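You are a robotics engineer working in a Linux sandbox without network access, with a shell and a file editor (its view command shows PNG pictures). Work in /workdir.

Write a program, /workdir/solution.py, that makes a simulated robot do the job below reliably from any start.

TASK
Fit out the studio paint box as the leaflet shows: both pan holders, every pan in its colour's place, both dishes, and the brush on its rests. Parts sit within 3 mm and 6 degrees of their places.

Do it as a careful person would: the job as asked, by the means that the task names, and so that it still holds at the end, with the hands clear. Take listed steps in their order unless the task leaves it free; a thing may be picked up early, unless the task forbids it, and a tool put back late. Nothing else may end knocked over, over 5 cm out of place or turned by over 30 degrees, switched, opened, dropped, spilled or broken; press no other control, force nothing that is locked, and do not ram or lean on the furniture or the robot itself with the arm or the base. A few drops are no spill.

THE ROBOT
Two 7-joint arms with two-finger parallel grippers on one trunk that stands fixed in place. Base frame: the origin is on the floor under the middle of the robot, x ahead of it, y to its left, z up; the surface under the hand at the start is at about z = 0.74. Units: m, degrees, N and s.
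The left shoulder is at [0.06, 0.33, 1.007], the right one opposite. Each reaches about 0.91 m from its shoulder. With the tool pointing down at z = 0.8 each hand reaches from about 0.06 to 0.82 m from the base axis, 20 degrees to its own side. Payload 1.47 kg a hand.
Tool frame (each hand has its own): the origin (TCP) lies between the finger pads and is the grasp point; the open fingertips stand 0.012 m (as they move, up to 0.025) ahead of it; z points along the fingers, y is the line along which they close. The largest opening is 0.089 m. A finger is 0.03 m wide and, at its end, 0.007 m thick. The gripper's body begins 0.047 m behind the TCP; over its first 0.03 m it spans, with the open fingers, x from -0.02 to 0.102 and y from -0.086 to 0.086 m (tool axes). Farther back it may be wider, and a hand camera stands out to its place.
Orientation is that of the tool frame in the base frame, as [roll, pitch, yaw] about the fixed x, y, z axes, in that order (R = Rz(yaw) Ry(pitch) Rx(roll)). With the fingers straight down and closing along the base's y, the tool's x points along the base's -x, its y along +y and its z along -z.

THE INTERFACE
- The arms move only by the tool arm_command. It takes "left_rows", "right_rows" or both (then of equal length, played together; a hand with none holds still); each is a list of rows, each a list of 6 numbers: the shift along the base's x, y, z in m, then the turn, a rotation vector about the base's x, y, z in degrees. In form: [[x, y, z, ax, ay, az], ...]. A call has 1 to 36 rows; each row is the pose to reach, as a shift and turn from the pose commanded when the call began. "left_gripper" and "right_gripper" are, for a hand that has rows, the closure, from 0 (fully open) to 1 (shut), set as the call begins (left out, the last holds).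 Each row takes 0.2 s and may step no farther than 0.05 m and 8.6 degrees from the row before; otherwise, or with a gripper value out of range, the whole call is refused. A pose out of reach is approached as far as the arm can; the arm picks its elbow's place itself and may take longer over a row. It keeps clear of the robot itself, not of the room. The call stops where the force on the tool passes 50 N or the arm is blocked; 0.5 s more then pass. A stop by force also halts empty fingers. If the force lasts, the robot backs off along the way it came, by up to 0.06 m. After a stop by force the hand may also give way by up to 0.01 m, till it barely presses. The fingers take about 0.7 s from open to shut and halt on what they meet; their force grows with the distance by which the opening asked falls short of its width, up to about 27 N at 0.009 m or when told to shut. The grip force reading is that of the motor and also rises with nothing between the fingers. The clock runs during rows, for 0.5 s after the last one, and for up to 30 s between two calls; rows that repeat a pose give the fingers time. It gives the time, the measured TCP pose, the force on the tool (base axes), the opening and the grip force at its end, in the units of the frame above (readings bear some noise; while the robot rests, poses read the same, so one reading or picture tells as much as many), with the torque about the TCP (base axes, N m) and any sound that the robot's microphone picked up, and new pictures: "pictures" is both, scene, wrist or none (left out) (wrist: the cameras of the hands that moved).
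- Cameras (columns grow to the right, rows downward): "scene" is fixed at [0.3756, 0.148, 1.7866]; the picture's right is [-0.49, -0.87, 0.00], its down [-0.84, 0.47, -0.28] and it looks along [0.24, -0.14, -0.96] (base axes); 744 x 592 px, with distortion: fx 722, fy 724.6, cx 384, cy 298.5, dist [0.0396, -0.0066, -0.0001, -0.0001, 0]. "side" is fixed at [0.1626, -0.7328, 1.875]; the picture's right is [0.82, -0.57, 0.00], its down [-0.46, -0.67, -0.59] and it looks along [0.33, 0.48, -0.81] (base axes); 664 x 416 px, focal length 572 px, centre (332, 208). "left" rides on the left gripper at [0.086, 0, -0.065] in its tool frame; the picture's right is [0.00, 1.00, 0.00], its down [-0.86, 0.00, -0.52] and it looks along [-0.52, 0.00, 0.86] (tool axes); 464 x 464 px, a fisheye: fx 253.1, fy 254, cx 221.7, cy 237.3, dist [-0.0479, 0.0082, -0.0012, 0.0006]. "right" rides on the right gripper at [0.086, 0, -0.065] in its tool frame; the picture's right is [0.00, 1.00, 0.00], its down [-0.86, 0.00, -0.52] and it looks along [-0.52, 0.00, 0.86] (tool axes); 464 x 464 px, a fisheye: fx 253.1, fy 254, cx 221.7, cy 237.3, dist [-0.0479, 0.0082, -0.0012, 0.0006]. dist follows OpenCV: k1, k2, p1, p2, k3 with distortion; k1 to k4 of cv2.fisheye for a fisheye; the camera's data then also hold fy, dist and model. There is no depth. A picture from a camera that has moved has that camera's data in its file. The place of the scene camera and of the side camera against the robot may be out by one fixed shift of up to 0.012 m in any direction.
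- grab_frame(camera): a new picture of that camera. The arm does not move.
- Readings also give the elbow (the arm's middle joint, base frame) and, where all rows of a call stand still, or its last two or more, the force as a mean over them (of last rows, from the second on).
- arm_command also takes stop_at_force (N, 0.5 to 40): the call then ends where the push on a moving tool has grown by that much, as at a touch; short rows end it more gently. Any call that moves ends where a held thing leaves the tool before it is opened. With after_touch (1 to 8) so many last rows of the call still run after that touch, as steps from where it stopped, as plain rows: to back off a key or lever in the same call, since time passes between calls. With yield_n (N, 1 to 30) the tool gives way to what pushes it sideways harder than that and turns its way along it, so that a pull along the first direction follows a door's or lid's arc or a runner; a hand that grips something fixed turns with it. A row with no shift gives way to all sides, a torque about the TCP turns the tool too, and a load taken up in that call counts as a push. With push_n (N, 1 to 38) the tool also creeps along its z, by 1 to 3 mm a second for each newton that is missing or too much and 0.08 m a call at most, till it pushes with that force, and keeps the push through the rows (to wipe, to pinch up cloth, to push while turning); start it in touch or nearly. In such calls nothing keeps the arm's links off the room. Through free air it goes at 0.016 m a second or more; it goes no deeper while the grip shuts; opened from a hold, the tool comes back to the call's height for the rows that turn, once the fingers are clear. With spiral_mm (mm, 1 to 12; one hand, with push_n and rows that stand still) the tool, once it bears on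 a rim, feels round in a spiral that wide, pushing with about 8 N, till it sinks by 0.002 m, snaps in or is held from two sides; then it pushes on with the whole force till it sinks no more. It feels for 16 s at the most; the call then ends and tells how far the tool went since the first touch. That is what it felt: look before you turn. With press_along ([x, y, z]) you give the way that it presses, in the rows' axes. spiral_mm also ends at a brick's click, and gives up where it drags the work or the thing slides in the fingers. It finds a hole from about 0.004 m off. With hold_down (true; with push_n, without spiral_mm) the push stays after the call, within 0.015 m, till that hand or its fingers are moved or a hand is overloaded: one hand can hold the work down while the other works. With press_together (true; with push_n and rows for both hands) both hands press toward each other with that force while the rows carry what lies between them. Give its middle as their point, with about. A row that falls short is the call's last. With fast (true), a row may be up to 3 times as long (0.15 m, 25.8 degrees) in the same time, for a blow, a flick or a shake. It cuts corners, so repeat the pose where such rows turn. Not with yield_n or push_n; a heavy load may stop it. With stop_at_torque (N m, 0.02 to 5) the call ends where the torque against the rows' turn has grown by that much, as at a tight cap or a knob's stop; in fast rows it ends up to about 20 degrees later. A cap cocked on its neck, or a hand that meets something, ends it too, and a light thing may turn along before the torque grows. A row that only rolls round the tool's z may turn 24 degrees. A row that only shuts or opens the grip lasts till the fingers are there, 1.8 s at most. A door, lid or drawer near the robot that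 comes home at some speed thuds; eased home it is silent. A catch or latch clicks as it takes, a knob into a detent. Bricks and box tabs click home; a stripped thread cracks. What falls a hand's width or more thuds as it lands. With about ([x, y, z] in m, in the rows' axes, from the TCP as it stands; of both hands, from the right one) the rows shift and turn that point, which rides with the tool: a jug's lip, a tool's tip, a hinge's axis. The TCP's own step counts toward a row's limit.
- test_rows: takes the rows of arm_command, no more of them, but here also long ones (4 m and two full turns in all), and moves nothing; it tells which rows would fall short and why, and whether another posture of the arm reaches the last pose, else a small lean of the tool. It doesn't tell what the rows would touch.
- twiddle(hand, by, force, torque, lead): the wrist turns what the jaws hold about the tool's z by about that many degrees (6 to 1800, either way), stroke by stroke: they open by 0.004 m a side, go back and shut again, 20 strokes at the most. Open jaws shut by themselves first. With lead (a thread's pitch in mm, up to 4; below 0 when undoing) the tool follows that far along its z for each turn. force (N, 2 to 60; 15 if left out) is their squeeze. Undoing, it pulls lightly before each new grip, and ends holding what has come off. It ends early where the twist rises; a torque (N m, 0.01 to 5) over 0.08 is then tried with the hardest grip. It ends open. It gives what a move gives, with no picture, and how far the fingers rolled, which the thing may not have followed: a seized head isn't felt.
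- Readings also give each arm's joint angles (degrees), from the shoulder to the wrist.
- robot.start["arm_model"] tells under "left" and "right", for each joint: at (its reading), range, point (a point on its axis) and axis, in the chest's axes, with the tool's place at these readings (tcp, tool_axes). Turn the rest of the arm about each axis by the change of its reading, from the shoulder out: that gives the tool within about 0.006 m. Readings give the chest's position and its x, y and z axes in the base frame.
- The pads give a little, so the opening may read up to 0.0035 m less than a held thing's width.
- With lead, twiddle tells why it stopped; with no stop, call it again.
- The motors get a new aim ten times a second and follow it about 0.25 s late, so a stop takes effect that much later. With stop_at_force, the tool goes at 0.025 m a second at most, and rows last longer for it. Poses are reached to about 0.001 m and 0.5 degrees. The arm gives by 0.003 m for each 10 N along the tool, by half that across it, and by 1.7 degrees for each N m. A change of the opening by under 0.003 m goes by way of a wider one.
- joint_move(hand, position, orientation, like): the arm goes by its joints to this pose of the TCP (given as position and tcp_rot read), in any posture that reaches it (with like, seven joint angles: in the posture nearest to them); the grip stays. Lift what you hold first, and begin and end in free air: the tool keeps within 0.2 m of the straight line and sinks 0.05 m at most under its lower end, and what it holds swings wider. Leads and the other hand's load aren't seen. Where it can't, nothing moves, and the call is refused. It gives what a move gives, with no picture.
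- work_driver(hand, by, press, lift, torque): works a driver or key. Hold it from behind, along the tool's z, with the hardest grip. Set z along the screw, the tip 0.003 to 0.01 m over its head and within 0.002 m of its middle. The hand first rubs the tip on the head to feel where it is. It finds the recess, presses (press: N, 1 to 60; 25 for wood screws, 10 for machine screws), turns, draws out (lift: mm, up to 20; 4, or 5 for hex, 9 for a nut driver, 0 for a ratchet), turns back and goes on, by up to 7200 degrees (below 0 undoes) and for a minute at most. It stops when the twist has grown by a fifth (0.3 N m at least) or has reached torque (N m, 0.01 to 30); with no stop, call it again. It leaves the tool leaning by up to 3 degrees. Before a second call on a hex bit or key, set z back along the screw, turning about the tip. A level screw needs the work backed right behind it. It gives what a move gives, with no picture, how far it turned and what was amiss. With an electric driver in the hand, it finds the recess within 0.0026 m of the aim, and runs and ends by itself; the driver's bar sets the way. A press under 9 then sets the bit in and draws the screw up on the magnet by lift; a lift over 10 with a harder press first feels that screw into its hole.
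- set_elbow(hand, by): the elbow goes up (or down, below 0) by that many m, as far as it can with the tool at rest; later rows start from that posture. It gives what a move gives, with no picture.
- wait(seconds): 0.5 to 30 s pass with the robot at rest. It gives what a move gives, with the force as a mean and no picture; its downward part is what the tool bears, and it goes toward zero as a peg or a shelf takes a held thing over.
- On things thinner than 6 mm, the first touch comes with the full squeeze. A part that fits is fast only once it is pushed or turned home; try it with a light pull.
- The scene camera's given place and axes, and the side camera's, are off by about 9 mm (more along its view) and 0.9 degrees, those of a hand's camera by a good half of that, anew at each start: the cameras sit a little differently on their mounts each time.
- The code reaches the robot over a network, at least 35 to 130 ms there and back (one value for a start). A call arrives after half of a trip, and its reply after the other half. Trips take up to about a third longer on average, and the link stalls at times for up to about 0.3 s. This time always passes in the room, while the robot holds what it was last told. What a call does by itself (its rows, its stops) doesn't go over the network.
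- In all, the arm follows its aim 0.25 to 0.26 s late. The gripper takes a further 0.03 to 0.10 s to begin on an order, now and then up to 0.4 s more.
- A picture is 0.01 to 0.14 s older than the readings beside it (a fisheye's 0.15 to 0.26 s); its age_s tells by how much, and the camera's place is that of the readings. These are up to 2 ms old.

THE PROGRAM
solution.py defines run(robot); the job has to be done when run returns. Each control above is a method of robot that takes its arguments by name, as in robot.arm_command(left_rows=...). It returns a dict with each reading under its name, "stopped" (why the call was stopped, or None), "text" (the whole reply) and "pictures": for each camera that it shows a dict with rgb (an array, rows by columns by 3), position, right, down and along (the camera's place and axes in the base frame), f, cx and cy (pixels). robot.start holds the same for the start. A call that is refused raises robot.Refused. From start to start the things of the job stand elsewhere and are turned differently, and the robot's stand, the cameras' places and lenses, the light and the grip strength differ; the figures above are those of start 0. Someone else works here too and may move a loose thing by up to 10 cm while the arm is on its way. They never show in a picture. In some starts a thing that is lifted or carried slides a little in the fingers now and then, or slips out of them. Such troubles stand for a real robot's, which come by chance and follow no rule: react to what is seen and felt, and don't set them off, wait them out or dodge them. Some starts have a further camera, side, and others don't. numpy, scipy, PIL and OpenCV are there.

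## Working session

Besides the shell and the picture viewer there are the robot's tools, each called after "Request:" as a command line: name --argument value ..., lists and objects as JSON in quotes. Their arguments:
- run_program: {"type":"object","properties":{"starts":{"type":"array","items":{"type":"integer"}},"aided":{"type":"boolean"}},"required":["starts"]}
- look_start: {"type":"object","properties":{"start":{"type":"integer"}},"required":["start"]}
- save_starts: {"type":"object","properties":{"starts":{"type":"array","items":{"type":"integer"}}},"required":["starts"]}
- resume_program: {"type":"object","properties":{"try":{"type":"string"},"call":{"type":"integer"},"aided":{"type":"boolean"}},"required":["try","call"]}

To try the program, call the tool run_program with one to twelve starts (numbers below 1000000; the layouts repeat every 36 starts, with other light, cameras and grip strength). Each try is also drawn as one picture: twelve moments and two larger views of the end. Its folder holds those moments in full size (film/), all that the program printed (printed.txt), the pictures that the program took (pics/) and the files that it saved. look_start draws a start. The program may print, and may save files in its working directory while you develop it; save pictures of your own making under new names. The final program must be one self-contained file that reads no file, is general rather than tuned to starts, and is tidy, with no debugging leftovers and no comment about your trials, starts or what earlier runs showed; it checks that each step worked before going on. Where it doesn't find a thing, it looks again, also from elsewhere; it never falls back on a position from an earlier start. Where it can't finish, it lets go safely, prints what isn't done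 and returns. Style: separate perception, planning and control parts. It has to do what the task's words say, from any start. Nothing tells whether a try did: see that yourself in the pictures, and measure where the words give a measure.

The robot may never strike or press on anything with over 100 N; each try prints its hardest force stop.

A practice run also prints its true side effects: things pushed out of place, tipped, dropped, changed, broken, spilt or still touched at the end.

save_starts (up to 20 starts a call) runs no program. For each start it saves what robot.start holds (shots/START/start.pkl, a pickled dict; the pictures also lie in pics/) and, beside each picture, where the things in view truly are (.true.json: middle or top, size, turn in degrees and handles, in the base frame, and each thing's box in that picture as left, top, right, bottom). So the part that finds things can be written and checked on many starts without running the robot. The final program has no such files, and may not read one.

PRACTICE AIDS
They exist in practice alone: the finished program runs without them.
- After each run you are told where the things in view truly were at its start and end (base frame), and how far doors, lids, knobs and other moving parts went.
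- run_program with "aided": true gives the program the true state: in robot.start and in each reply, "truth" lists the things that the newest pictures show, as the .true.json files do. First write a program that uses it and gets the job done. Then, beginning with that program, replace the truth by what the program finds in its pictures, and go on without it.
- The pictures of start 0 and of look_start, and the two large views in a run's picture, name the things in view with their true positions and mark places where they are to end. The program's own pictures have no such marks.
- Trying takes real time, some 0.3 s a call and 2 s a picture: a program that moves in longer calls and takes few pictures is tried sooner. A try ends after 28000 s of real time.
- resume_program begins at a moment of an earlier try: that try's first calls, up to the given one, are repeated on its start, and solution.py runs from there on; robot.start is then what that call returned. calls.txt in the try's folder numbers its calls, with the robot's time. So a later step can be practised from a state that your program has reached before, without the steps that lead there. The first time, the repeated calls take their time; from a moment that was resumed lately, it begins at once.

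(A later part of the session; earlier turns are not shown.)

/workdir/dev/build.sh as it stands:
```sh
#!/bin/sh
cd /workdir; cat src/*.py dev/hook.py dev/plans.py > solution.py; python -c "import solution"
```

```bash
cd /workdir && cat src/22_fit.py src/24_find.py
```

```text
# ----------------------------------------------------------------------------------------------
# Perception: matching a shape's edges to pictures
# ----------------------------------------------------------------------------------------------

FREE, LEVEL, SLIDING = [0, 1, 2, 3, 4, 5], [0, 1, 2, 5], [0, 1, 5]


def best_pictures(pictures, point, count, cover=Solids()):
    """The nearest pictures that show this point."""
    showing = [p for p in pictures if p.shows(p.project(point[None]))[0] and not cover.hide(p.eye, point[None])[0]]
    return sorted(showing, key=lambda p: np.linalg.norm(p.eye - point))[:count]


def draw_edges(edges, frames, picture):
    """For each pose and edge piece: its ends in the picture, and whether it shows as a clear edge."""
    to_camera = (inverse(picture.frame) @ edges.facing(frames, picture.eye)).astype(np.float32)
    local = transform(to_camera, edges.ends.reshape(-1, 3).astype(np.float32))
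    pixels = picture.camera.pixels(local).reshape(len(frames), -1, 2, 2)
    eye = -(origin(to_camera)[:, None] @ to_camera[:, :3, :3])[:, 0]
    heights = eye @ edges.faces.reshape(-1, 3).T - dot(edges.faces, edges.ends[:, :1]).ravel()
    facing = heights.reshape(len(frames), -1, 2) / np.linalg.norm(eye, axis=1)[:, None, None]
    left, right = facing[..., 0], facing[..., 1]
    clear = np.where(edges.signs != 0, left > 0.2, np.maximum(left, right) > 0.15)
    return pixels, clear & picture.shows((pixels[:, :, 0] + pixels[:, :, 1]) / 2)


def across(pixels):
    """The lengths of pieces in a picture, and the unit vectors to their left."""
    span = pixels[..., 1, :] - pixels[..., 0, :]
    length = np.hypot(span[..., 0], span[..., 1]) + 1e-6
    return length, span[..., ::-1] * np.array([1, -1], np.float32) / length[..., None]


def contrast(difference, signs):
    """The size of a colour difference, counting only channels that have the expected sign."""
    difference = np.where(signs[..., None] * difference < 0, 0, difference)
    return np.sqrt(np.einsum("...i,...i", difference, difference) / difference.shape[-1])


class Score:
    """Rates poses of a model by how well pictures show it."""

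    def best(self, model, frames, count):
        return frames[np.argsort(-self(model, frames))[:count]]

    def climb(self, model, frames, shift, turn, moves=FREE, rounds=6, count=40):
        """Improve each of these poses by random steps that grow finer; gives them and their scores, best first."""
        random = np.random.default_rng(0)
        spread = np.isin(np.arange(6), moves) * np.repeat([shift, turn], 3)
        rows = np.arange(len(frames))
        for done in range(rounds):
            steps = random.normal(size=(len(frames), count, 6)) * spread * 0.3 ** (done / (rounds - 1))
            steps[:, 0] = 0
            samples = nudge(frames[:, None], steps[..., :3], steps[..., 3:])
            scores = self(model, samples)
            best = np.take_along_axis(steps, np.argsort(-scores, 1)[:, :4, None], 1).mean(1)
            samples[:, 0] = nudge(frames, best[:, :3], best[:, 3:])
            scores[:, 0] = self(model, samples[:, 0])
            frames, values = samples[rows, scores.argmax(1)], scores.max(1)
        order = np.argsort(-values)
        return frames[order], values[order]


class EdgeScore(Score):
    """The share of a shape's edges that lie on edges in the pictures; `width` is the slack in pixels."""

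    FIRM = 0.12

    def __init__(self, pictures, width=1.35):
        self.pictures, self.width = pictures, width
        self.images = [np.log(cv2.GaussianBlur(p.image, (0, 0), width * 0.55) + 0.1) for p in pictures]

    def __call__(self, edges, frames):
        flat = frames.reshape(-1, 4, 4)
        found, sought = np.zeros(len(flat)), np.full(len(flat), 10.0)
        for picture, image in zip(self.pictures, self.images):
            pixels, clear = draw_edges(edges, flat, picture)
            pose_index, piece = np.nonzero(clear)
            pixels = pixels[clear]
            length, left = across(pixels)
            difference = 0
            for share in (0.2, 0.5, 0.8):
                spot = pixels[:, 0] * share + pixels[:, 1] * (1 - share)
                difference += sample(image, spot + self.width * left) - sample(image, spot - self.width * left)
            strength = contrast(difference @ edges.channels / 3, edges.signs[piece].astype(np.float32)) ** 1.5
            found += np.bincount(pose_index, length * strength / (strength + self.FIRM ** 1.5), len(flat))
            sought += np.bincount(pose_index, length, len(flat))
        return (found / sought).reshape(frames.shape[:-2])


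def edge_field(image):
    """How far each pixel stands out from those around as an edge: by doubled direction (two channels), and in all."""
    light = np.log(cv2.GaussianBlur(image, (0, 0), 0.5) + 0.1)
    x, y = cv2.Scharr(light, -1, 1, 0) / 32, cv2.Scharr(light, -1, 0, 1) / 32
    tensor = np.stack([dot(x, x) - dot(y, y), 2 * dot(x, y), dot(x, x) + dot(y, y)], -1) / 3
    energy = tensor[..., 2]
    faint = np.float32([0.015, 0.015, 0.04])
    return tensor / ((cv2.GaussianBlur(energy, (0, 0), 3) + energy / 2)[..., None] + faint ** 2)


class PanScore(Score):
    """How well sharp edges run along the borders of the faces of a pan near this point, with none inside them.

    The weakest side of the face that shows best counts most, so that a piece of something longer rates low.
    Of a pan that is `sunk` in a pocket only the top face counts.
    """

    WINDOW = np.stack(np.meshgrid(np.arange(113), np.arange(113)), -1)
    SHARES = np.float32([[0.17], [0.39], [0.61], [0.83]])

    def __init__(self, pictures, point, slack=0.3 * MM, sunk=False):
        self.views, self.faces = [], np.array([[not sunk], [not sunk], [True]])
        for picture in pictures:
            corner = np.round(picture.project(point[None])[0] - len(self.WINDOW) // 2).astype(np.float32)
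            image = sample(picture.image, corner + self.WINDOW)
            blur = max(slack * picture.camera.focal[0] / np.linalg.norm(picture.eye - point), 0.3)
            edges = cv2.GaussianBlur(edge_field(image), (0, 0), blur) * float(np.hypot(1, blur / 1.3))
            self.views.append((picture, corner, image, edges))

    def _sides(self, shape, frames, picture, corner, image, edges):
        """For each pose, each of the three faces toward the eye and each of its sides: a rating and its weight."""
        eye = ((picture.eye.astype(np.float32) - origin(frames))[:, None] @ frames[:, :3, :3])[:, 0]
        mirror = np.where(np.eye(3, dtype=bool)[[0, 1, 2, 2]], np.sign(eye)[:, None], 1)[:, :, None]
        points = transform(frames, (pan_outlines(shape) * mirror).reshape(-1, 16, 3))
        starts = picture.project(points).reshape(-1, 4, 4, 2)
        spans = np.roll(starts, -1, 2) - starts
        shown, starts = picture.shows((starts + spans / 2)[:, :3]), starts - corner
        x, y = spans[..., 0], spans[..., 1]
        squares = x * x + y * y + 1e-6
        widths = np.abs(x[:, :3, :1] * y[:, :3, 1:2] - y[:, :3, :1] * x[:, :3, 1:2])
        widths *= (np.abs(eye) > shape.size / 2)[..., None] / np.sqrt(squares[:, :3].max(2, keepdims=True))

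        found = sample(edges, starts[..., None, :] + spans[..., None, :] * self.SHARES).mean(3)
        rating = ((y * y - x * x) * found[..., 0] - 2 * x * y * found[..., 1]) / squares
        rating[:, 2] = rating[:, 2:].max(1) + 0.15 * rating[:, 2:].min(1)
        middles = starts[:, :3].mean(2, keepdims=True)
        inside = sample(edges, np.concatenate([middles, 0.7 * middles + 0.3 * starts[:, :3]], 2))[..., 2:].mean(2)
        rating = rating[:, :3] - inside * np.clip((widths - 4) / 9, 0, 1.5)
        white = np.clip(1.8 - 5 * saturation(sample(image, middles[:, :2])), 0, 1)
        rating[:, :2] = np.minimum(rating[:, :2], rating[:, :2] * white)
        return rating, np.clip((widths - 2) / 12, 0, 1) * shown * self.faces

    def __call__(self, shape, frames):
        flat = frames.reshape(-1, 4, 4).astype(np.float32)
        total, weight = np.zeros((2, len(flat), 3, 4))
        for view in self.views:
            rating, share = self._sides(shape, flat, *view)
            total, weight = total + share * rating, weight + share
        mean = total.sum((1, 2)) / (weight.sum((1, 2)) + 0.3)
        weakest = (total / (weight + 0.07)).min(2)[np.arange(len(flat)), weight.sum(2).argmax(1)]
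        return (mean + weakest).reshape(frames.shape[:-2]) / 2


def saturation(colours):
    """How far colours are from the white of the pans."""
    return np.ptp(colours / np.float32([1, 1, 1.08]), axis=-1) / (colours.mean(-1) + 0.02)


def match_edges(edges, frame, picture, reach, cover):
    """Look across each edge piece for the edge in the picture: points, targets, directions, weights."""
    pixels, clear = (a[0] for a in draw_edges(edges, frame[None], picture))
    placed = edges.at(edges.facing(frame, picture.eye))
    points = placed.ends.mean(1)
    slant = dot(placed.faces, unit(picture.eye - points)[:, None]).min(1)
    clear &= ((edges.signs != 0) | (slant < 0) | (slant > 0.2)) & ~cover.hide(picture.eye, points)
    points, pixels, signs = points[clear], pixels[clear], edges.signs[clear]
    length, left = across(pixels)
    middle = picture.project(points)
    offsets = np.arange(-reach - 1, reach + 1.01, 0.25)
    spots = (middle[:, None, None] + left[:, None, None] * offsets[:, None, None]
             + (pixels[:, 1] - pixels[:, 0])[:, None, None] * np.linspace(-0.35, 0.35, 7)[:, None])
    profile = sample(picture.image, spots).mean(2)
    slope = contrast((profile[:, 6:] - profile[:, :-6]) @ edges.channels, signs[:, None])
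    offsets = offsets[3:-3]
    peaks = (slope[:, 1:-1] >= slope[:, :-2]) & (slope[:, 1:-1] > slope[:, 2:])
    index = np.argmax(peaks * slope[:, 1:-1] * np.exp(-0.5 * (offsets[1:-1] / reach) ** 2), 1) + 1
    rows = np.arange(len(index))
    before, top, after = slope[rows, index - 1], slope[rows, index], slope[rows, index + 1]
    offset = offsets[index] + 0.125 * np.clip((before - after) / (before - 2 * top + after - 1e-9), -1, 1)
    relative = top / (profile.mean((1, 2)) + 0.1)
    weights = peaks[rows, index - 1] * np.minimum(length / 10, 1.5) * relative ** 2 / (relative ** 2 + 0.1 ** 2)
    return points, middle + left * offset[:, None], left, weights


def fit(edges, frame, pictures, moves, reaches=(3, 2, 1.5), cover=Solids(), cameras=()):
    """Move a shape's edges until they meet those in the pictures; the mounts of `cameras` are fitted too.

    Gives the pose, and the share of the edges that were then found in place.
    """
    edges = edges.split(max(np.ptp(edges.ends, axis=(0, 1)).max() / 12, 6 * MM))
    scales = np.repeat([MM, 1.0], 3)
    quality = 0.0
    for reach in reaches:
        matches = [match_edges(edges, frame, p, reach, cover) for p in pictures]
        weights = np.concatenate([np.zeros(0)] + [m[3] for m in matches])
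        if weights.sum() < 2:
            return frame, 0.0
        mounts = [camera.mount for camera in cameras]

        def apply(change):
            step = np.zeros(6)
            step[moves] = change[:len(moves)]
            for camera, mount, part in zip(cameras, mounts, change[len(moves):].reshape(-1, 6) * scales):
                camera.mount = mount @ pose(part[:3], part[3:])
            return nudge(frame, step[:3] * MM, step[3:])

        def misses(change):
            motion = apply(change) @ inverse(frame)
            return np.concatenate([dot(p.project(transform(motion, points)) - targets, left)
                                   for p, (points, targets, left, _) in zip(pictures, matches)])

        count = len(moves) + 6 * len(cameras)
        start = misses(np.zeros(count))
        slopes = np.stack([(misses(0.1 * row) - start) / 0.1 for row in np.eye(count)], 1)
        change = np.zeros(count)
        for tolerance in reach * np.array([1, 0.5, 0.3, 0.25, 0.25]):
            trust = weights / (1 + ((start + slopes @ change) / tolerance) ** 2)
            change = -np.linalg.solve(slopes.T * trust @ slopes + 0.02 * np.eye(count), slopes.T * trust @ start)
        found = (weights > 0.1) & (np.abs(start + slopes @ change) < 0.8)
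        frame, quality = apply(change), found.mean()
    return frame, quality


# ----------------------------------------------------------------------------------------------
# Perception: the large things, found by their colours
# ----------------------------------------------------------------------------------------------

def balance_colours(camera, pictures):
    """Scale a camera's channels so that the table, which fills most of its pictures, reads 1."""
    values = np.concatenate([p.rgb[camera.mask(p.opening) > 0][::37] for p in pictures if p.camera is camera])
    lightness = values.sum(1, dtype=float)
    camera.balance = (1 / np.median(values[lightness > np.median(lightness)], 0)).astype(np.float32)


def mosaic(pictures, points, layer=lambda picture: picture.image, focus=4):
    """What the pictures show at these points, the near and steep views counting most."""
    points = points.astype(np.float32)
    total, weight = 0.0, 1e-9
    for picture in pictures:
        pixels, sight = picture.project(points), picture.eye.astype(np.float32) - points
        share = picture.shows(pixels) * (0.25 * sight[..., 2] / np.einsum("...i,...i", sight, sight)) ** focus
        total = total + sample(layer(picture), pixels) * share[..., None]
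        weight = weight + share
    return total / weight[..., None]


def hue_mask(colours, red, blue):
    """Where the ratios of red and of blue to green lie within these bounds."""
    green = colours[..., 1] + 1e-3
    r, b = colours[..., 0] / green, colours[..., 2] / green
    return ((red[0] < r) & (r < red[1]) & (blue[0] < b) & (b < blue[1]) & (green > 0.05)).astype(np.float32)


HUES = {"box": ((1.1, 1.6), (0.72, 1.05)), "mat": ((0.6, 0.94), (1.02, 1.2)), "holder": ((0.9, 1.05), (1.13, 1.5)),
        "brush": ((1.1, 1.6), (0.0, 0.65)), "table": ((0.93, 1.07), (0.92, 1.07)), "print": ((1.25, 2.0), (0.7, 1.1)),
        "strip": ((1.05, 1.4), (0.55, 0.92))}
WORK_AREA = np.array([[0.2, -0.68], [1.0, 0.68]])


class Chart:
    """A grid over the table, for pictures from straight above; rows run along x."""

    def __init__(self, cell):
        self.cell = cell
        self.xy = np.stack(np.meshgrid(*(np.arange(*ends, cell) for ends in WORK_AREA.T), indexing="ij"), -1)

    def points(self, z):
        return np.concatenate([self.xy, np.full(self.xy.shape[:2] + (1,), z)], -1)

    def footprint(self, solids):
        mask = np.zeros(self.xy.shape[:2], np.uint8)
        for corners in solids.corners():
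            cells = np.round((corners[:, :2] - self.xy[0, 0]) / self.cell)[:, ::-1].astype(np.int32)
            cv2.fillConvexPoly(mask, cv2.convexHull(cells), 1)
        return mask

    def best_rectangle(self, mask, size, border):
        """The place and yaw where a rectangle holds most of the mask, with least of it just outside."""
        reach = int((np.hypot(*size[:2]) / 2 + border) / self.cell)
        x, y = np.mgrid[-reach:reach + 1, -reach:reach + 1] * self.cell
        best = -np.inf, None, None
        for yaw in np.arange(0, 180, 4.0):
            c, s = np.cos(np.radians(yaw)), np.sin(np.radians(yaw))
            outside = np.maximum(np.abs(c * x + s * y) - size[0] / 2, np.abs(c * y - s * x) - size[1] / 2)
            inner, outer = outside < 0, (outside >= 0) & (outside < border)
            response = cv2.filter2D(mask, -1, inner / inner.sum() - outer / outer.sum(), borderType=cv2.BORDER_CONSTANT)
            if response.max() > best[0]:
                best = response.max(), self.xy.reshape(-1, 2)[response.argmax()], yaw
        return best


def find_box(pictures, table):
    chart = Chart(4 * MM)
    top = table + BOX.size[2]
    wood = hue_mask(mosaic(pictures, chart.points(top)), *HUES["box"])
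    cover, place, yaw = chart.best_rectangle(wood, BOX.size, 16 * MM)
    if cover < 0.25:
        return None
    frames = level(*place, top, yaw + np.array([0, 180]))
    score = EdgeScore(best_pictures(pictures, origin(frames[0]), 8), width=2.5)
    frames, scores = score.climb(BOX.edges, frames, 4 * MM, 2, SLIDING)
    return Thing(BOX, frames[0], scores[0])


def calibrate(cameras, pictures, box):
    """Fit the cameras' mounts and the box's pose together, trying the box either way round."""
    views = [p for camera in cameras
             for p in best_pictures([p for p in pictures if p.camera is camera], box.position, 9)]
    outline = Edges.outline(rectangle(*BOX.size[:2] / MM), 0)
    frame, _ = fit(outline, box.frame, views, LEVEL, (16, 12, 8, 5, 3), cameras=cameras)
    frames = frame @ spin(2, np.array([0, 180]))
    frame = frames[EdgeScore(views, width=1.8)(BOX.edges, frames).argmax()]
    box.frame, box.quality = fit(BOX.edges, frame, views, LEVEL, (3, 2, 1.5, 1.5), cameras=cameras)


def find_mats(pictures, table):
    chart = Chart(4 * MM)
    top = table + MAT.size[2]
    colours = mosaic(pictures, chart.points(top))
    mask = np.maximum(hue_mask(colours, *HUES["mat"]), hue_mask(colours, *HUES["holder"]))
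    mats = []
    while True:
        cover, place, yaw = chart.best_rectangle(mask, MAT.size, 16 * MM)
        if cover < 0.5:
            return mats
        guess = level(*place, top - MAT.size[2] / 2, yaw)
        views = best_pictures(pictures, origin(guess), 8)
        frames, _ = EdgeScore(views, width=2.5).climb(MAT.edges, guess[None], 5 * MM, 2, SLIDING, count=100)
        mats.append(Thing(MAT, *fit(MAT.edges, frames[0], views, SLIDING)))
        mask[chart.footprint(mats[-1].solids) > 0] = 0


def find_leaflet(pictures, table):
    """Slide the board's plane away from the robot until its two large brown panels appear on it."""
    cell = 6 * MM
    depths, sideways, heights = np.arange(0.6, 1.0, cell), np.arange(-0.5, 0.5, cell), np.arange(0, 0.13, cell)
    boards = level(depths, 0, table, -90)
    u, v = np.meshgrid(sideways, heights)
    points = transform(boards @ LEAFLET_SLOPE, np.c_[u.ravel(), v.ravel(), 0 * u.ravel()])
    brown = mosaic(pictures, points, lambda p: hue_mask(p.image, *HUES["print"])[..., None].repeat(2, 2), focus=2)
    u, v = np.meshgrid(np.arange(-35, 36) * cell / MM, heights / MM)
    panels = sum((x0 < u) & (u < x1) & (y0 < v) & (v < y1) for x0, x1, y0, y1 in LEAFLET_PANELS).astype(np.float32)
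    fits = np.array([cv2.matchTemplate(layer, panels - panels.mean(), cv2.TM_CCORR)[0]
                     for layer in brown[..., 0].reshape(len(depths), len(heights), -1).astype(np.float32)])
    i, j = np.unravel_index(fits.argmax(), fits.shape)
    frame = boards[i] @ pose([sideways[j + 35], 0, 0])
    views = best_pictures(pictures, origin(frame @ LEAFLET_SLOPE @ pose([0.05, 0.06, 0])), 6)
    frames, _ = EdgeScore(views, width=3).climb(LEAFLET.edges, frame[None], 6 * MM, 2, SLIDING, count=150)
    leaflet = Thing(LEAFLET, *fit(LEAFLET.edges, frames[0], views, SLIDING, (5, 3, 2)))
    return leaflet if leaflet.quality > 0.3 else None


def read_leaflet(pictures, leaflet):
    """The colour that the leaflet's view from above shows in each pocket, for each size of pan."""
    paints = {}
    for row in ROWS:
        pockets = np.c_[pocket_places(row.count), np.full(row.count, row.y)]
        spots = np.c_[LEAFLET_PLAN_MIDDLE + LEAFLET_PLAN_SCALE * pockets, np.zeros(row.count)] * MM
        spots = transform(leaflet.frame @ LEAFLET_SLOPE, spots)
        printed = np.array([colour_at(spot, best_pictures(pictures, spot, 3)) for spot in spots])
        paints[row.pan] = printed / LEAFLET_SHADE
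    return paints


def colour_at(point, views):
    """The colour there; the darker readings count most, since glare only lightens."""
    patch = np.stack(grid([-1, 0, 1], [-1, 0, 1]), -1)
    readings = [sample(p.image, p.project(point[None]) + patch).mean(0) for p in views]
    return np.quantile(readings or [[0, 0, 0]], 0.35, axis=0)


def find_long_things(shapes, hue, pictures, table, beds, known):
    """One thing for each of these shapes: long patches of their colour, each matched in every way it can lie.

    They are sought on the `beds`, but not where `known` things stand.
    """
    chart = Chart(3 * MM)
    free = chart.footprint(beds) > chart.footprint(known)
    masks = {z: hue_mask(mosaic(pictures, chart.points(z)), *HUES[hue]) * free for z in table + np.array([12, 25]) * MM}
    matches, smallest = [], shapes[-1]
    for _ in range(len(shapes) + 3):
        missing = Counter(shapes) - Counter(thing.shape for thing in matches if thing.quality > 0.6)
        cover, place, yaw, z = max(((*chart.best_rectangle(mask, smallest.size, 12 * MM), z)
                                    for z, mask in masks.items()), key=lambda patch: patch[0])
        if cover < 0.2 or not missing:
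            break
        guess, views = level(*place, table, yaw), best_pictures(pictures, np.r_[place, z], 5)
        matches.append(max((match_long_thing(shape, guess, views) for shape in missing), key=lambda t: t.quality))
        for mask in masks.values():
            mask[chart.footprint(smallest.solids.at(guess).grown(8 * MM)) > 0] = 0
    matches = sorted((thing for thing in matches if thing.quality > 0.4), key=lambda thing: -thing.quality)
    return [thing for shape, count in Counter(shapes).items()
            for thing in [match for match in matches if match.shape is shape][:count]]


def match_long_thing(shape, guess, views):
    """A holder, strip or brush as it lies, at any height over a level guess on the table."""
    if shape is BRUSH:
        turns = spin(2, np.tile([0, 180], 3)) @ spin(1, np.repeat([0, 9, -9], 2))
    else:
        turns = pose(turn=[(0, 0, 0)] + [(0, 5, 0), (0, -5, 0), (20, 0, 0), (-20, 0, 0), (40, 0, 0), (-40, 0, 0)]
                     * (shape in HOLDERS))
    shifts = pose(np.stack(grid(np.arange(-12, 13, 4), np.arange(-9, 10, 3), np.arange(5, 34, 3.5)), 1) * MM)
    rough, fine = EdgeScore(views, width=2.2), EdgeScore(views)
    frames = np.concatenate([rough.best(shape.edges, guess @ shifts @ turn, 6 if lean_of(turn) < 1 else 2)
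                             for turn in turns])
    frames, _ = rough.climb(shape.edges, frames, 2 * MM, 1.5, rounds=3, count=25)
    frames, _ = fine.climb(shape.edges, frames[:8], 1 * MM, 0.8, rounds=3, count=25)
    return level_or_leaning(shape, frames[0], views)


def level_or_leaning(shape, frame, views):
    """Fit a shape from this guess; it counts as level unless leaning fits clearly better."""
    leaning, _ = fit(shape.edges, frame, views, FREE)
    leaning = shape.edges.facing(leaning, origin(leaning) + UP)
    flat, _ = fit(shape.edges, level(*origin(leaning), yaw_of(leaning)), views, LEVEL)
    scores = EdgeScore(views)(shape.edges, np.array([flat, leaning]))
    return Thing(shape, leaning, scores[1]) if scores[1] > scores[0] + 0.04 else Thing(shape, flat, scores[0])


def find_clutter(pictures, table, known):
    """Whatever else covers a wide patch of the table, or is no table at all, as low and high blocks."""
    chart = Chart(6 * MM)
    colours = mosaic(pictures, chart.points(table + 5 * MM))
    other = (hue_mask(colours, *HUES["table"]) == 0) & (chart.footprint(known.grown(8 * MM)) == 0)
    other = cv2.morphologyEx(other.astype(np.uint8), cv2.MORPH_CLOSE, np.ones((2, 2)))
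    other &= cv2.dilate(cv2.morphologyEx(other, cv2.MORPH_OPEN, np.ones((7, 7))), np.ones((7, 7)))
    spans = []
    for mask, height in ((other, 12), (cv2.erode(other, np.ones((5, 5))), 45)):
        for x, row in zip(chart.xy[::2, 0, 0] / MM, mask[::2]):
            ends = (np.flatnonzero(np.diff(np.r_[0, row, 0])) - 0.5) * chart.cell + chart.xy[0, 0, 1]
            spans += [(x - 6, x + 6, y0, y1, 0, height) for y0, y1 in ends.reshape(-1, 2) / MM]
    return Solids.spanning(*spans).at(level(0, 0, table))
```

```bash
cd /workdir && sh dev/build.sh && cp -r src v/src_029 && cp dev/plans.py v/src_029/99_plans.txt && cat dev/plans.py
```

```text
_SIGNS.update({})
_PLANS.update({})
```

Request:
run_program --starts '[78,79,80,81,82,83,84,85,86,87]'

```text
start 78: the program ran to its end; ended at 878 s after 317 calls; force stops 0; side effects: none; picture: runs/029_start78/film.png
truly, at the start (base frame, m): studio paint box middle [0.555, -0.003, 0.755], turned -91.0 degrees; full pan holder middle [0.678, 0.262, 0.77], turned -90.0 degrees; yellow full pan middle [0.831, 0.334, 0.745], turned 72.0 degrees; orange full pan middle [0.628, 0.272, 0.754], turned -133.0 degrees; red full pan middle [0.47, 0.304, 0.745], turned -126.0 degrees; pink full pan middle [0.714, 0.297, 0.754], turned 152.0 degrees; purple full pan middle [0.772, 0.256, 0.745], turned -84.0 degrees; blue full pan middle [0.453, 0.372, 0.745], turned -27.0 degrees; green full pan middle [0.482, 0.204, 0.745], turned -84.0 degrees; half pan holder middle [0.74, 0.262, 0.77], turned -90.0 degrees; cream half pan middle [0.724, -0.117, 0.745], turned -139.0 degrees; gold half pan middle [0.774, -0.281, 0.745], turned 137.0 degrees; brown half pan middle [0.674, -0.162, 0.754], turned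 124.0 degrees; green half pan middle [0.532, -0.237, 0.754], turned -166.0 degrees; teal half pan middle [0.429, -0.392, 0.745], turned 134.0 degrees; blue half pan middle [0.704, 0.085, 0.745], turned -8.0 degrees
truly, at the end (base frame, m): studio paint box middle [0.555, -0.002, 0.755], turned -91.0 degrees; full pan holder middle [0.611, -0.003, 0.765], turned -91.0 degrees; yellow full pan middle [0.612, 0.076, 0.763], turned 89.0 degrees; orange full pan middle [0.612, 0.05, 0.763], turned 89.0 degrees; red full pan middle [0.611, 0.024, 0.763], turned 89.0 degrees; pink full pan middle [0.61, -0.002, 0.763], turned 89.0 degrees; purple full pan middle [0.61, -0.029, 0.763], turned -91.0 degrees; blue full pan middle [0.609, -0.055, 0.763], turned -91.0 degrees; green full pan middle [0.609, -0.082, 0.763], turned -91.0 degrees; half pan holder middle [0.56, -0.002, 0.765], turned -91.0 degrees; cream half pan middle [0.561, 0.079, 0.763], turned -91.0 degrees; gold half pan middle [0.56, 0.056, 0.763], turned -91.0 degrees; brown half pan middle [0.56, 0.033, 0.763], turned -91.0 degrees; green half pan middle [0.56, 0.01, 0.763], turned -91.0 degrees; teal half pan middle [0.56, -0.014, 0.763], turned -91.0 degrees; blue half pan middle [0.559, -0.037, 0.763], turned -90.0 degrees
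The paint box is fitted out.
calls 318 real 1020s cpu 80s

start 79: the program ran to its end; ended at 890 s after 310 calls; force stops 0; side effects: none; picture: runs/029_start79/film.png
truly, at the start (base frame, m): studio paint box middle [0.606, 0.053, 0.755], turned -177.0 degrees; full pan holder middle [0.728, 0.312, 0.77], turned -90.0 degrees; yellow full pan middle [0.596, 0.284, 0.754], turned 59.0 degrees; orange full pan middle [0.69, 0.396, 0.754], turned -95.0 degrees; red full pan middle [0.682, 0.495, 0.745], turned -176.0 degrees; pink full pan middle [0.443, 0.303, 0.745], turned -97.0 degrees; purple full pan middle [0.729, 0.438, 0.75], turned 45.0 degrees; blue full pan middle [0.723, 0.18, 0.745], turned 93.0 degrees; green full pan middle [0.542, 0.486, 0.745], turned -169.0 degrees; half pan holder middle [0.79, 0.312, 0.77], turned -90.0 degrees; cream half pan middle [0.537, -0.165, 0.745], turned 60.0 degrees; gold half pan middle [0.796, -0.312, 0.754], turned 90.0 degrees; brown half pan middle [0.698, -0.078, 0.745], turned -101.0 degrees; green half pan middle [0.6, -0.223, 0.754], turned -111.0 degrees; teal half pan middle [0.611, -0.323, 0.754], turned 45.0 degrees; blue half pan middle [0.671, -0.197, 0.754], turned -176.0 degrees
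truly, at the end (base frame, m): studio paint box middle [0.606, 0.053, 0.755], turned -176.0 degrees; full pan holder middle [0.61, -0.003, 0.765], turned 4.0 degrees; yellow full pan middle [0.69, 0.002, 0.763], turned 4.0 degrees; orange full pan middle [0.663, 0.001, 0.763], turned 4.0 degrees; red full pan middle [0.637, -0.001, 0.763], turned -176.0 degrees; pink full pan middle [0.61, -0.003, 0.763], turned 4.0 degrees; purple full pan middle [0.584, -0.005, 0.763], turned 4.0 degrees; blue full pan middle [0.558, -0.006, 0.763], turned 4.0 degrees; green full pan middle [0.532, -0.007, 0.763], turned -176.0 degrees; half pan holder middle [0.607, 0.049, 0.765], turned -176.0 degrees; cream half pan middle [0.688, 0.054, 0.763], turned -176.0 degrees; gold half pan middle [0.665, 0.052, 0.763], turned -176.0 degrees; brown half pan middle [0.642, 0.051, 0.763], turned 4.0 degrees; green half pan middle [0.619, 0.05, 0.763], turned -176.0 degrees; teal half pan middle [0.596, 0.048, 0.763], turned 4.0 degrees; blue half pan middle [0.573, 0.047, 0.763], turned -176.0 degrees
The paint box is fitted out.
calls 311 real 1010s cpu 85s

start 80: the program ran to its end; ended at 969 s after 335 calls; force stops 0; side effects: none; picture: runs/029_start80/film.png
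truly, at the start (base frame, m): studio paint box middle [0.571, 0.104, 0.755], turned -98.0 degrees; full pan holder middle [0.678, 0.362, 0.77], turned -90.0 degrees; yellow full pan middle [0.721, 0.15, 0.745], turned 116.0 degrees; orange full pan middle [0.606, 0.334, 0.754], turned 150.0 degrees; red full pan middle [0.704, 0.215, 0.745], turned -79.0 degrees; pink full pan middle [0.454, 0.356, 0.745], turned 129.0 degrees; purple full pan middle [0.69, 0.486, 0.751], turned -23.0 degrees; blue full pan middle [0.433, 0.537, 0.745], turned -36.0 degrees; green full pan middle [0.617, 0.494, 0.749], turned 102.0 degrees; half pan holder middle [0.74, 0.362, 0.77], turned -90.0 degrees; cream half pan middle [0.794, -0.17, 0.745], turned 16.0 degrees; gold half pan middle [0.648, -0.221, 0.754], turned -34.0 degrees; brown half pan middle [0.402, -0.307, 0.745], turned 131.0 degrees; green half pan middle [0.647, -0.269, 0.754], turned 84.0 degrees; teal half pan middle [0.617, -0.074, 0.754], turned 98.0 degrees; blue half pan middle [0.484, -0.285, 0.745], turned 11.0 degrees
truly, at the end (base frame, m): studio paint box middle [0.571, 0.104, 0.755], turned -98.0 degrees; full pan holder middle [0.627, 0.096, 0.765], turned 82.0 degrees; yellow full pan middle [0.637, 0.175, 0.763], turned -98.0 degrees; orange full pan middle [0.633, 0.148, 0.763], turned -98.0 degrees; red full pan middle [0.63, 0.122, 0.763], turned -98.0 degrees; pink full pan middle [0.627, 0.096, 0.763], turned -97.0 degrees; purple full pan middle [0.623, 0.07, 0.763], turned 82.0 degrees; blue full pan middle [0.619, 0.043, 0.763], turned -98.0 degrees; green full pan middle [0.616, 0.017, 0.763], turned -98.0 degrees; half pan holder middle [0.576, 0.104, 0.765], turned 82.0 degrees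; cream half pan middle [0.586, 0.184, 0.763], turned -98.0 degrees; gold half pan middle [0.584, 0.161, 0.763], turned 82.0 degrees; brown half pan middle [0.581, 0.138, 0.763], turned -98.0 degrees; green half pan middle [0.577, 0.115, 0.763], turned -97.0 degrees; teal half pan middle [0.574, 0.093, 0.763], turned -98.0 degrees; blue half pan middle [0.571, 0.069, 0.763], turned 83.0 degrees
The paint box is fitted out.
calls 336 real 1066s cpu 79s

start 81: the program ran to its end; ended at 946 s after 340 calls; force stops 0; side effects: none; picture: runs/029_start81/film.png
truly, at the start (base frame, m): studio paint box middle [0.505, -0.059, 0.755], turned 167.0 degrees; full pan holder middle [0.678, 0.212, 0.77], turned -90.0 degrees; yellow full pan middle [0.388, 0.234, 0.745], turned -47.0 degrees; orange full pan middle [0.768, 0.23, 0.749], turned -91.0 degrees; red full pan middle [0.836, 0.225, 0.745], turned 121.0 degrees; pink full pan middle [0.521, 0.129, 0.752], turned 91.0 degrees; purple full pan middle [0.642, 0.389, 0.745], turned 161.0 degrees; blue full pan middle [0.475, 0.31, 0.745], turned 110.0 degrees; green full pan middle [0.735, -0.075, 0.745], turned -1.0 degrees; half pan holder middle [0.743, 0.212, 0.77], turned -91.0 degrees; cream half pan middle [0.727, -0.155, 0.745], turned 61.0 degrees; gold half pan middle [0.64, -0.438, 0.745], turned 92.0 degrees; brown half pan middle [0.668, -0.002, 0.745], turned -25.0 degrees; green half pan middle [0.601, -0.254, 0.754], turned 162.0 degrees; teal half pan middle [0.726, -0.441, 0.749], turned 166.0 degrees; blue half pan middle [0.421, -0.357, 0.745], turned -106.0 degrees
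truly, at the end (base frame, m): studio paint box middle [0.504, -0.059, 0.755], turned 167.0 degrees; full pan holder middle [0.492, -0.113, 0.765], turned -13.0 degrees; yellow full pan middle [0.57, -0.131, 0.763], turned -13.0 degrees; orange full pan middle [0.544, -0.125, 0.763], turned 167.0 degrees; red full pan middle [0.518, -0.119, 0.763], turned -13.0 degrees; pink full pan middle [0.492, -0.113, 0.763], turned -13.0 degrees; purple full pan middle [0.467, -0.108, 0.763], turned 168.0 degrees; blue full pan middle [0.441, -0.102, 0.763], turned 168.0 degrees; green full pan middle [0.415, -0.096, 0.763], turned -13.0 degrees; half pan holder middle [0.504, -0.064, 0.765], turned -13.0 degrees; cream half pan middle [0.582, -0.082, 0.763], turned -13.0 degrees; gold half pan middle [0.56, -0.076, 0.763], turned -13.0 degrees; brown half pan middle [0.538, -0.071, 0.763], turned -13.0 degrees; green half pan middle [0.515, -0.066, 0.763], turned 167.0 degrees; teal half pan middle [0.493, -0.061, 0.763], turned 167.0 degrees; blue half pan middle [0.47, -0.056, 0.763], turned -13.0 degrees
The paint box is fitted out.
calls 341 real 1050s cpu 90s

start 82: the program ran to its end; ended at 850 s after 311 calls; force stops 0; side effects: none; picture: runs/029_start82/film.png
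truly, at the start (base frame, m): studio paint box middle [0.57, -0.096, 0.755], turned -90.0 degrees; full pan holder middle [0.678, 0.162, 0.77], turned -90.0 degrees; yellow full pan middle [0.604, 0.066, 0.754], turned -112.0 degrees; orange full pan middle [0.816, 0.19, 0.745], turned 82.0 degrees; red full pan middle [0.525, 0.287, 0.749], turned 118.0 degrees; pink full pan middle [0.773, 0.241, 0.745], turned 108.0 degrees; purple full pan middle [0.695, -0.145, 0.745], turned -36.0 degrees; blue full pan middle [0.625, 0.261, 0.754], turned 138.0 degrees; green full pan middle [0.459, 0.194, 0.745], turned 81.0 degrees; half pan holder middle [0.74, 0.162, 0.77], turned -90.0 degrees; cream half pan middle [0.631, -0.377, 0.754], turned -89.0 degrees; gold half pan middle [0.457, -0.282, 0.745], turned 110.0 degrees; brown half pan middle [0.419, -0.189, 0.745], turned -59.0 degrees; green half pan middle [0.668, -0.368, 0.754], turned -117.0 degrees; teal half pan middle [0.767, -0.448, 0.745], turned 179.0 degrees; blue half pan middle [0.685, -0.216, 0.745], turned -87.0 degrees
truly, at the end (base frame, m): studio paint box middle [0.569, -0.097, 0.755], turned -90.0 degrees; full pan holder middle [0.625, -0.097, 0.765], turned -90.0 degrees; yellow full pan middle [0.626, -0.018, 0.763], turned -91.0 degrees; orange full pan middle [0.626, -0.044, 0.763], turned 90.0 degrees; red full pan middle [0.626, -0.071, 0.763], turned 90.0 degrees; pink full pan middle [0.626, -0.097, 0.763], turned 90.0 degrees; purple full pan middle [0.626, -0.123, 0.763], turned 90.0 degrees; blue full pan middle [0.625, -0.149, 0.763], turned 89.0 degrees; green full pan middle [0.625, -0.176, 0.763], turned 89.0 degrees; half pan holder middle [0.574, -0.096, 0.765],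 turned -90.0 degrees; cream half pan middle [0.574, -0.016, 0.763], turned -90.0 degrees; gold half pan middle [0.574, -0.039, 0.763], turned -91.0 degrees; brown half pan middle [0.574, -0.062, 0.763], turned -90.0 degrees; green half pan middle [0.574, -0.085, 0.763], turned -90.0 degrees; teal half pan middle [0.574, -0.108, 0.763], turned 89.0 degrees; blue half pan middle [0.574, -0.131, 0.763], turned -90.0 degrees
The paint box is fitted out.
calls 312 real 993s cpu 85s

start 83: the program ran to its end; ended at 1001 s after 359 calls; force stops 0; side effects: none; picture: runs/029_start83/film.png
truly, at the start (base frame, m): studio paint box middle [0.615, -0.064, 0.755], turned -91.0 degrees; full pan holder middle [0.728, 0.212, 0.77], turned -90.0 degrees; yellow full pan middle [0.431, 0.107, 0.745], turned 7.0 degrees; orange full pan middle [0.873, 0.237, 0.745], turned -140.0 degrees; red full pan middle [0.654, 0.387, 0.745], turned -159.0 degrees; pink full pan middle [0.475, 0.341, 0.745], turned 116.0 degrees; purple full pan middle [0.466, 0.173, 0.745], turned -61.0 degrees; blue full pan middle [0.733, 0.082, 0.749], turned 139.0 degrees; green full pan middle [0.65, 0.093, 0.752], turned 6.0 degrees; half pan holder middle [0.79, 0.212, 0.77], turned -90.0 degrees; cream half pan middle [0.714, -0.296, 0.754], turned -120.0 degrees; gold half pan middle [0.627, -0.306, 0.754], turned -128.0 degrees; brown half pan middle [0.667, -0.281, 0.754], turned -55.0 degrees; green half pan middle [0.773, -0.413, 0.754], turned 146.0 degrees; teal half pan middle [0.794, -0.163, 0.745], turned 93.0 degrees; blue half pan middle [0.754, -0.127, 0.745], turned 65.0 degrees
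truly, at the end (base frame, m): studio paint box middle [0.615, -0.064, 0.755], turned -91.0 degrees; full pan holder middle [0.671, -0.065, 0.765], turned -91.0 degrees; yellow full pan middle [0.673, 0.014, 0.763], turned -92.0 degrees; orange full pan middle [0.672, -0.012, 0.763], turned -91.0 degrees; red full pan middle [0.672, -0.039, 0.763], turned 88.0 degrees; pink full pan middle [0.672, -0.064, 0.763], turned 89.0 degrees; purple full pan middle [0.67, -0.091, 0.763], turned -91.0 degrees; blue full pan middle [0.67, -0.117, 0.763], turned 89.0 degrees; green full pan middle [0.669, -0.144, 0.763], turned 89.0 degrees; half pan holder middle [0.62, -0.064, 0.765], turned 89.0 degrees; cream half pan middle [0.622, 0.017, 0.763], turned -91.0 degrees; gold half pan middle [0.622, -0.006, 0.763], turned -91.0 degrees; brown half pan middle [0.621, -0.029, 0.763], turned 89.0 degrees; green half pan middle [0.621, -0.052, 0.763], turned -91.0 degrees; teal half pan middle [0.62, -0.075, 0.763], turned 89.0 degrees; blue half pan middle [0.62, -0.098, 0.763], turned 88.0 degrees
The paint box is fitted out.
calls 360 real 1099s cpu 90s

start 84: the program ran to its end; ended at 703 s after 264 calls; force stops 0; side effects: none; picture: runs/029_start84/film.png
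truly, at the start (base frame, m): studio paint box middle [0.479, -0.007, 0.755], turned 3.0 degrees; full pan holder middle [0.678, 0.262, 0.77], turned -90.0 degrees; yellow full pan middle [0.638, 0.041, 0.745], turned -115.0 degrees; orange full pan middle [0.561, 0.266, 0.754], turned 77.0 degrees; red full pan middle [0.397, 0.298, 0.745], turned 74.0 degrees; pink full pan middle [0.366, 0.187, 0.745], turned 39.0 degrees; purple full pan middle [0.724, -0.004, 0.745], turned -42.0 degrees; blue full pan middle [0.606, 0.411, 0.745], turned -48.0 degrees; green full pan middle [0.511, 0.437, 0.745], turned -40.0 degrees; half pan holder middle [0.74, 0.262, 0.77], turned -90.0 degrees; cream half pan middle [0.677, -0.09, 0.745], turned 96.0 degrees; gold half pan middle [0.572, -0.406, 0.745], turned -174.0 degrees; brown half pan middle [0.734, -0.368, 0.754], turned 10.0 degrees; green half pan middle [0.557, -0.298, 0.754], turned 167.0 degrees; teal half pan middle [0.487, -0.264, 0.745], turned 141.0 degrees; blue half pan middle [0.581, -0.201, 0.754], turned 104.0 degrees
truly, at the end (base frame, m): studio paint box middle [0.479, -0.007, 0.755], turned 3.0 degrees; full pan holder middle [0.476, 0.049, 0.765], turned 3.0 degrees; yellow full pan middle [0.397, 0.045, 0.763], turned 3.0 degrees; orange full pan middle [0.424, 0.046, 0.763], turned -177.0 degrees; red full pan middle [0.45, 0.048, 0.763], turned 3.0 degrees; pink full pan middle [0.476, 0.049, 0.763], turned 3.0 degrees; purple full pan middle [0.503, 0.051, 0.763], turned 3.0 degrees; blue full pan middle [0.529, 0.052, 0.763], turned -177.0 degrees; green full pan middle [0.556, 0.053, 0.763], turned 3.0 degrees; half pan holder middle [0.479, -0.002, 0.765], turned 3.0 degrees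; cream half pan middle [0.399, -0.006, 0.763], turned -177.0 degrees; gold half pan middle [0.422, -0.005, 0.763], turned 3.0 degrees; brown half pan middle [0.445, -0.003, 0.763], turned 3.0 degrees; green half pan middle [0.468, -0.002, 0.763], turned -177.0 degrees; teal half pan middle [0.491, -0.001, 0.763], turned -177.0 degrees; blue half pan middle [0.513, 0.0, 0.763], turned -177.0 degrees
The paint box is fitted out.
calls 265 real 858s cpu 73s

start 85: the program ran to its end; ended at 827 s after 310 calls; force stops 0; side effects: none; picture: runs/029_start85/film.png
truly, at the start (base frame, m): studio paint box middle [0.53, -0.041, 0.755], turned 89.0 degrees; full pan holder middle [0.728, 0.212, 0.77], turned -90.0 degrees; yellow full pan middle [0.864, 0.303, 0.745], turned -98.0 degrees; orange full pan middle [0.668, -0.063, 0.745], turned 167.0 degrees; red full pan middle [0.46, 0.362, 0.745], turned 159.0 degrees; pink full pan middle [0.686, -0.113, 0.745], turned 37.0 degrees; purple full pan middle [0.584, 0.395, 0.745], turned 152.0 degrees; blue full pan middle [0.454, 0.165, 0.745], turned 111.0 degrees; green full pan middle [0.52, 0.178, 0.745], turned 115.0 degrees; half pan holder middle [0.79, 0.212, 0.77], turned -90.0 degrees; cream half pan middle [0.528, -0.335, 0.745], turned 28.0 degrees; gold half pan middle [0.677, -0.188, 0.745], turned -89.0 degrees; brown half pan middle [0.714, -0.389, 0.754], turned -67.0 degrees; green half pan middle [0.446, -0.328, 0.745], turned 8.0 degrees; teal half pan middle [0.601, -0.291, 0.754], turned -116.0 degrees; blue half pan middle [0.672, -0.252, 0.754], turned -106.0 degrees
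truly, at the end (base frame, m): studio paint box middle [0.529, -0.041, 0.755], turned 89.0 degrees; full pan holder middle [0.474, -0.041, 0.765], turned -90.0 degrees; yellow full pan middle [0.473, -0.12, 0.763], turned -91.0 degrees; orange full pan middle [0.474, -0.094, 0.763], turned -90.0 degrees; red full pan middle [0.473, -0.067, 0.763], turned 90.0 degrees; pink full pan middle [0.474, -0.041, 0.763], turned 89.0 degrees; purple full pan middle [0.474, -0.014, 0.763], turned 90.0 degrees; blue full pan middle [0.474, 0.012, 0.763], turned 89.0 degrees; green full pan middle [0.475, 0.038, 0.763], turned 89.0 degrees; half pan holder middle [0.525, -0.041, 0.765], turned 89.0 degrees; cream half pan middle [0.524, -0.122, 0.763], turned 89.0 degrees; gold half pan middle [0.525, -0.099, 0.763], turned -91.0 degrees; brown half pan middle [0.525, -0.076, 0.763], turned 89.0 degrees; green half pan middle [0.525, -0.052, 0.763], turned 89.0 degrees; teal half pan middle [0.525, -0.029, 0.763], turned -90.0 degrees; blue half pan middle [0.525, -0.007, 0.763], turned -91.0 degrees
Setback: the full pan is not where it was seen.
The paint box is fitted out.
calls 311 real 978s cpu 90s

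start 86: the program ran to its end; ended at 1355 s after 451 calls; force stops 0; side effects: none; picture: runs/029_start86/film.png
truly, at the start (base frame, m): studio paint box middle [0.646, -0.033, 0.755], turned 11.0 degrees; full pan holder middle [0.728, 0.212, 0.77], turned -90.0 degrees; yellow full pan middle [0.732, 0.369, 0.745], turned -95.0 degrees; orange full pan middle [0.759, 0.174, 0.754], turned -163.0 degrees; red full pan middle [0.542, 0.382, 0.745], turned 156.0 degrees; pink full pan middle [0.86, 0.216, 0.745], turned -100.0 degrees; purple full pan middle [0.683, 0.236, 0.754], turned -47.0 degrees; blue full pan middle [0.479, 0.299, 0.745], turned 9.0 degrees; green full pan middle [0.428, 0.101, 0.745], turned 11.0 degrees; half pan holder middle [0.79, 0.212, 0.77], turned -90.0 degrees; cream half pan middle [0.535, -0.454, 0.745], turned 58.0 degrees; gold half pan middle [0.5, -0.313, 0.745], turned 2.0 degrees; brown half pan middle [0.654, -0.314, 0.754], turned -142.0 degrees; green half pan middle [0.526, -0.41, 0.745], turned 15.0 degrees; teal half pan middle [0.735, -0.409, 0.754], turned -152.0 degrees; blue half pan middle [0.601, -0.166, 0.745], turned 100.0 degrees
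truly, at the end (base frame, m): studio paint box middle [0.645, -0.034, 0.755], turned 12.0 degrees; full pan holder middle [0.633, 0.021, 0.765], turned 12.0 degrees; yellow full pan middle [0.556, 0.005, 0.763], turned 12.0 degrees; orange full pan middle [0.761, 0.174, 0.754], turned -163.0 degrees; red full pan middle [0.542, 0.382, 0.745], turned 156.0 degrees; pink full pan middle [0.86, 0.216, 0.745], turned -100.0 degrees; purple full pan middle [0.684, 0.236, 0.754], turned -46.0 degrees; blue full pan middle [0.479, 0.299, 0.745], turned 9.0 degrees; green full pan middle [0.428, 0.101, 0.745], turned 11.0 degrees; half pan holder middle [0.362, -0.025, 0.751], turned -168.0 degrees; cream half pan middle [0.535, -0.454, 0.745], turned 58.0 degrees; gold half pan middle [0.5, -0.313, 0.745], turned 2.0 degrees; brown half pan middle [0.654, -0.314, 0.754], turned -142.0 degrees; green half pan middle [0.526, -0.41, 0.745], turned 15.0 degrees; teal half pan middle [0.735, -0.409, 0.754], turned -152.0 degrees; blue half pan middle [0.601, -0.166, 0.745], turned 100.0 degrees
Setback: the half pan holder is not where it was seen.
Setback: the hand met something on its way down to the full pan.
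Setback: the hand met something on its way down to the full pan.
Setback: the hand met something on its way down to the full pan.
Setback: the hand met something on its way down to the full pan.
Setback: the hand met something on its way down to the full pan.
Not done: half pan holder, full pan 2, full pan 3, full pan 4, full pan 5, full pan 6, full pan 7, half pan 1, half pan 2, half pan 3, half pan 4, half pan 5, half pan 6, half pan 7, half pan 8, dish 1, dish 2, brush.
calls 452 real 1473s cpu 201s

start 87: the program ran to its end; ended at 986 s after 352 calls; force stops 0; side effects: none; picture: runs/029_start87/film.png
truly, at the start (base frame, m): studio paint box middle [0.507, -0.03, 0.755], turned -179.0 degrees; full pan holder middle [0.678, 0.212, 0.77], turned -90.0 degrees; yellow full pan middle [0.371, 0.273, 0.745], turned 153.0 degrees; orange full pan middle [0.745, 0.05, 0.745], turned -24.0 degrees; red full pan middle [0.391, 0.179, 0.745], turned -140.0 degrees; pink full pan middle [0.783, 0.214, 0.745], turned -131.0 degrees; purple full pan middle [0.574, 0.298, 0.754], turned -21.0 degrees; blue full pan middle [0.868, 0.24, 0.745], turned -167.0 degrees; green full pan middle [0.465, 0.168, 0.745], turned -17.0 degrees; half pan holder middle [0.74, 0.212, 0.77], turned -90.0 degrees; cream half pan middle [0.581, -0.15, 0.745], turned 81.0 degrees; gold half pan middle [0.589, -0.462, 0.745], turned -53.0 degrees; brown half pan middle [0.638, -0.222, 0.754], turned 83.0 degrees; green half pan middle [0.71, -0.426, 0.754], turned -73.0 degrees; teal half pan middle [0.52, -0.322, 0.751], turned -51.0 degrees; blue half pan middle [0.658, 0.033, 0.745], turned -85.0 degrees
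truly, at the end (base frame, m): studio paint box middle [0.507, -0.03, 0.755], turned -179.0 degrees; full pan holder middle [0.508, -0.087, 0.765], turned 1.0 degrees; yellow full pan middle [0.587, -0.086, 0.763], turned -179.0 degrees; orange full pan middle [0.561, -0.086, 0.763], turned 1.0 degrees; red full pan middle [0.534, -0.087, 0.763], turned -179.0 degrees; pink full pan middle [0.508, -0.087, 0.763], turned -179.0 degrees; purple full pan middle [0.482, -0.087, 0.763], turned 1.0 degrees; blue full pan middle [0.455, -0.087, 0.763], turned -179.0 degrees; green full pan middle [0.429, -0.088, 0.763], turned 1.0 degrees; half pan holder middle [0.507, -0.035, 0.765], turned 1.0 degrees; cream half pan middle [0.588, -0.034, 0.763], turned 1.0 degrees; gold half pan middle [0.564, -0.034, 0.763], turned 0.0 degrees; brown half pan middle [0.541, -0.035, 0.763], turned 0.0 degrees; green half pan middle [0.518, -0.035, 0.763], turned 1.0 degrees; teal half pan middle [0.495, -0.035, 0.763], turned 2.0 degrees; blue half pan middle [0.472, -0.035, 0.763], turned -180.0 degrees
Setback: the fingers do not hold the full pan as they should.
The paint box is fitted out.
calls 353 real 1097s cpu 106s
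```

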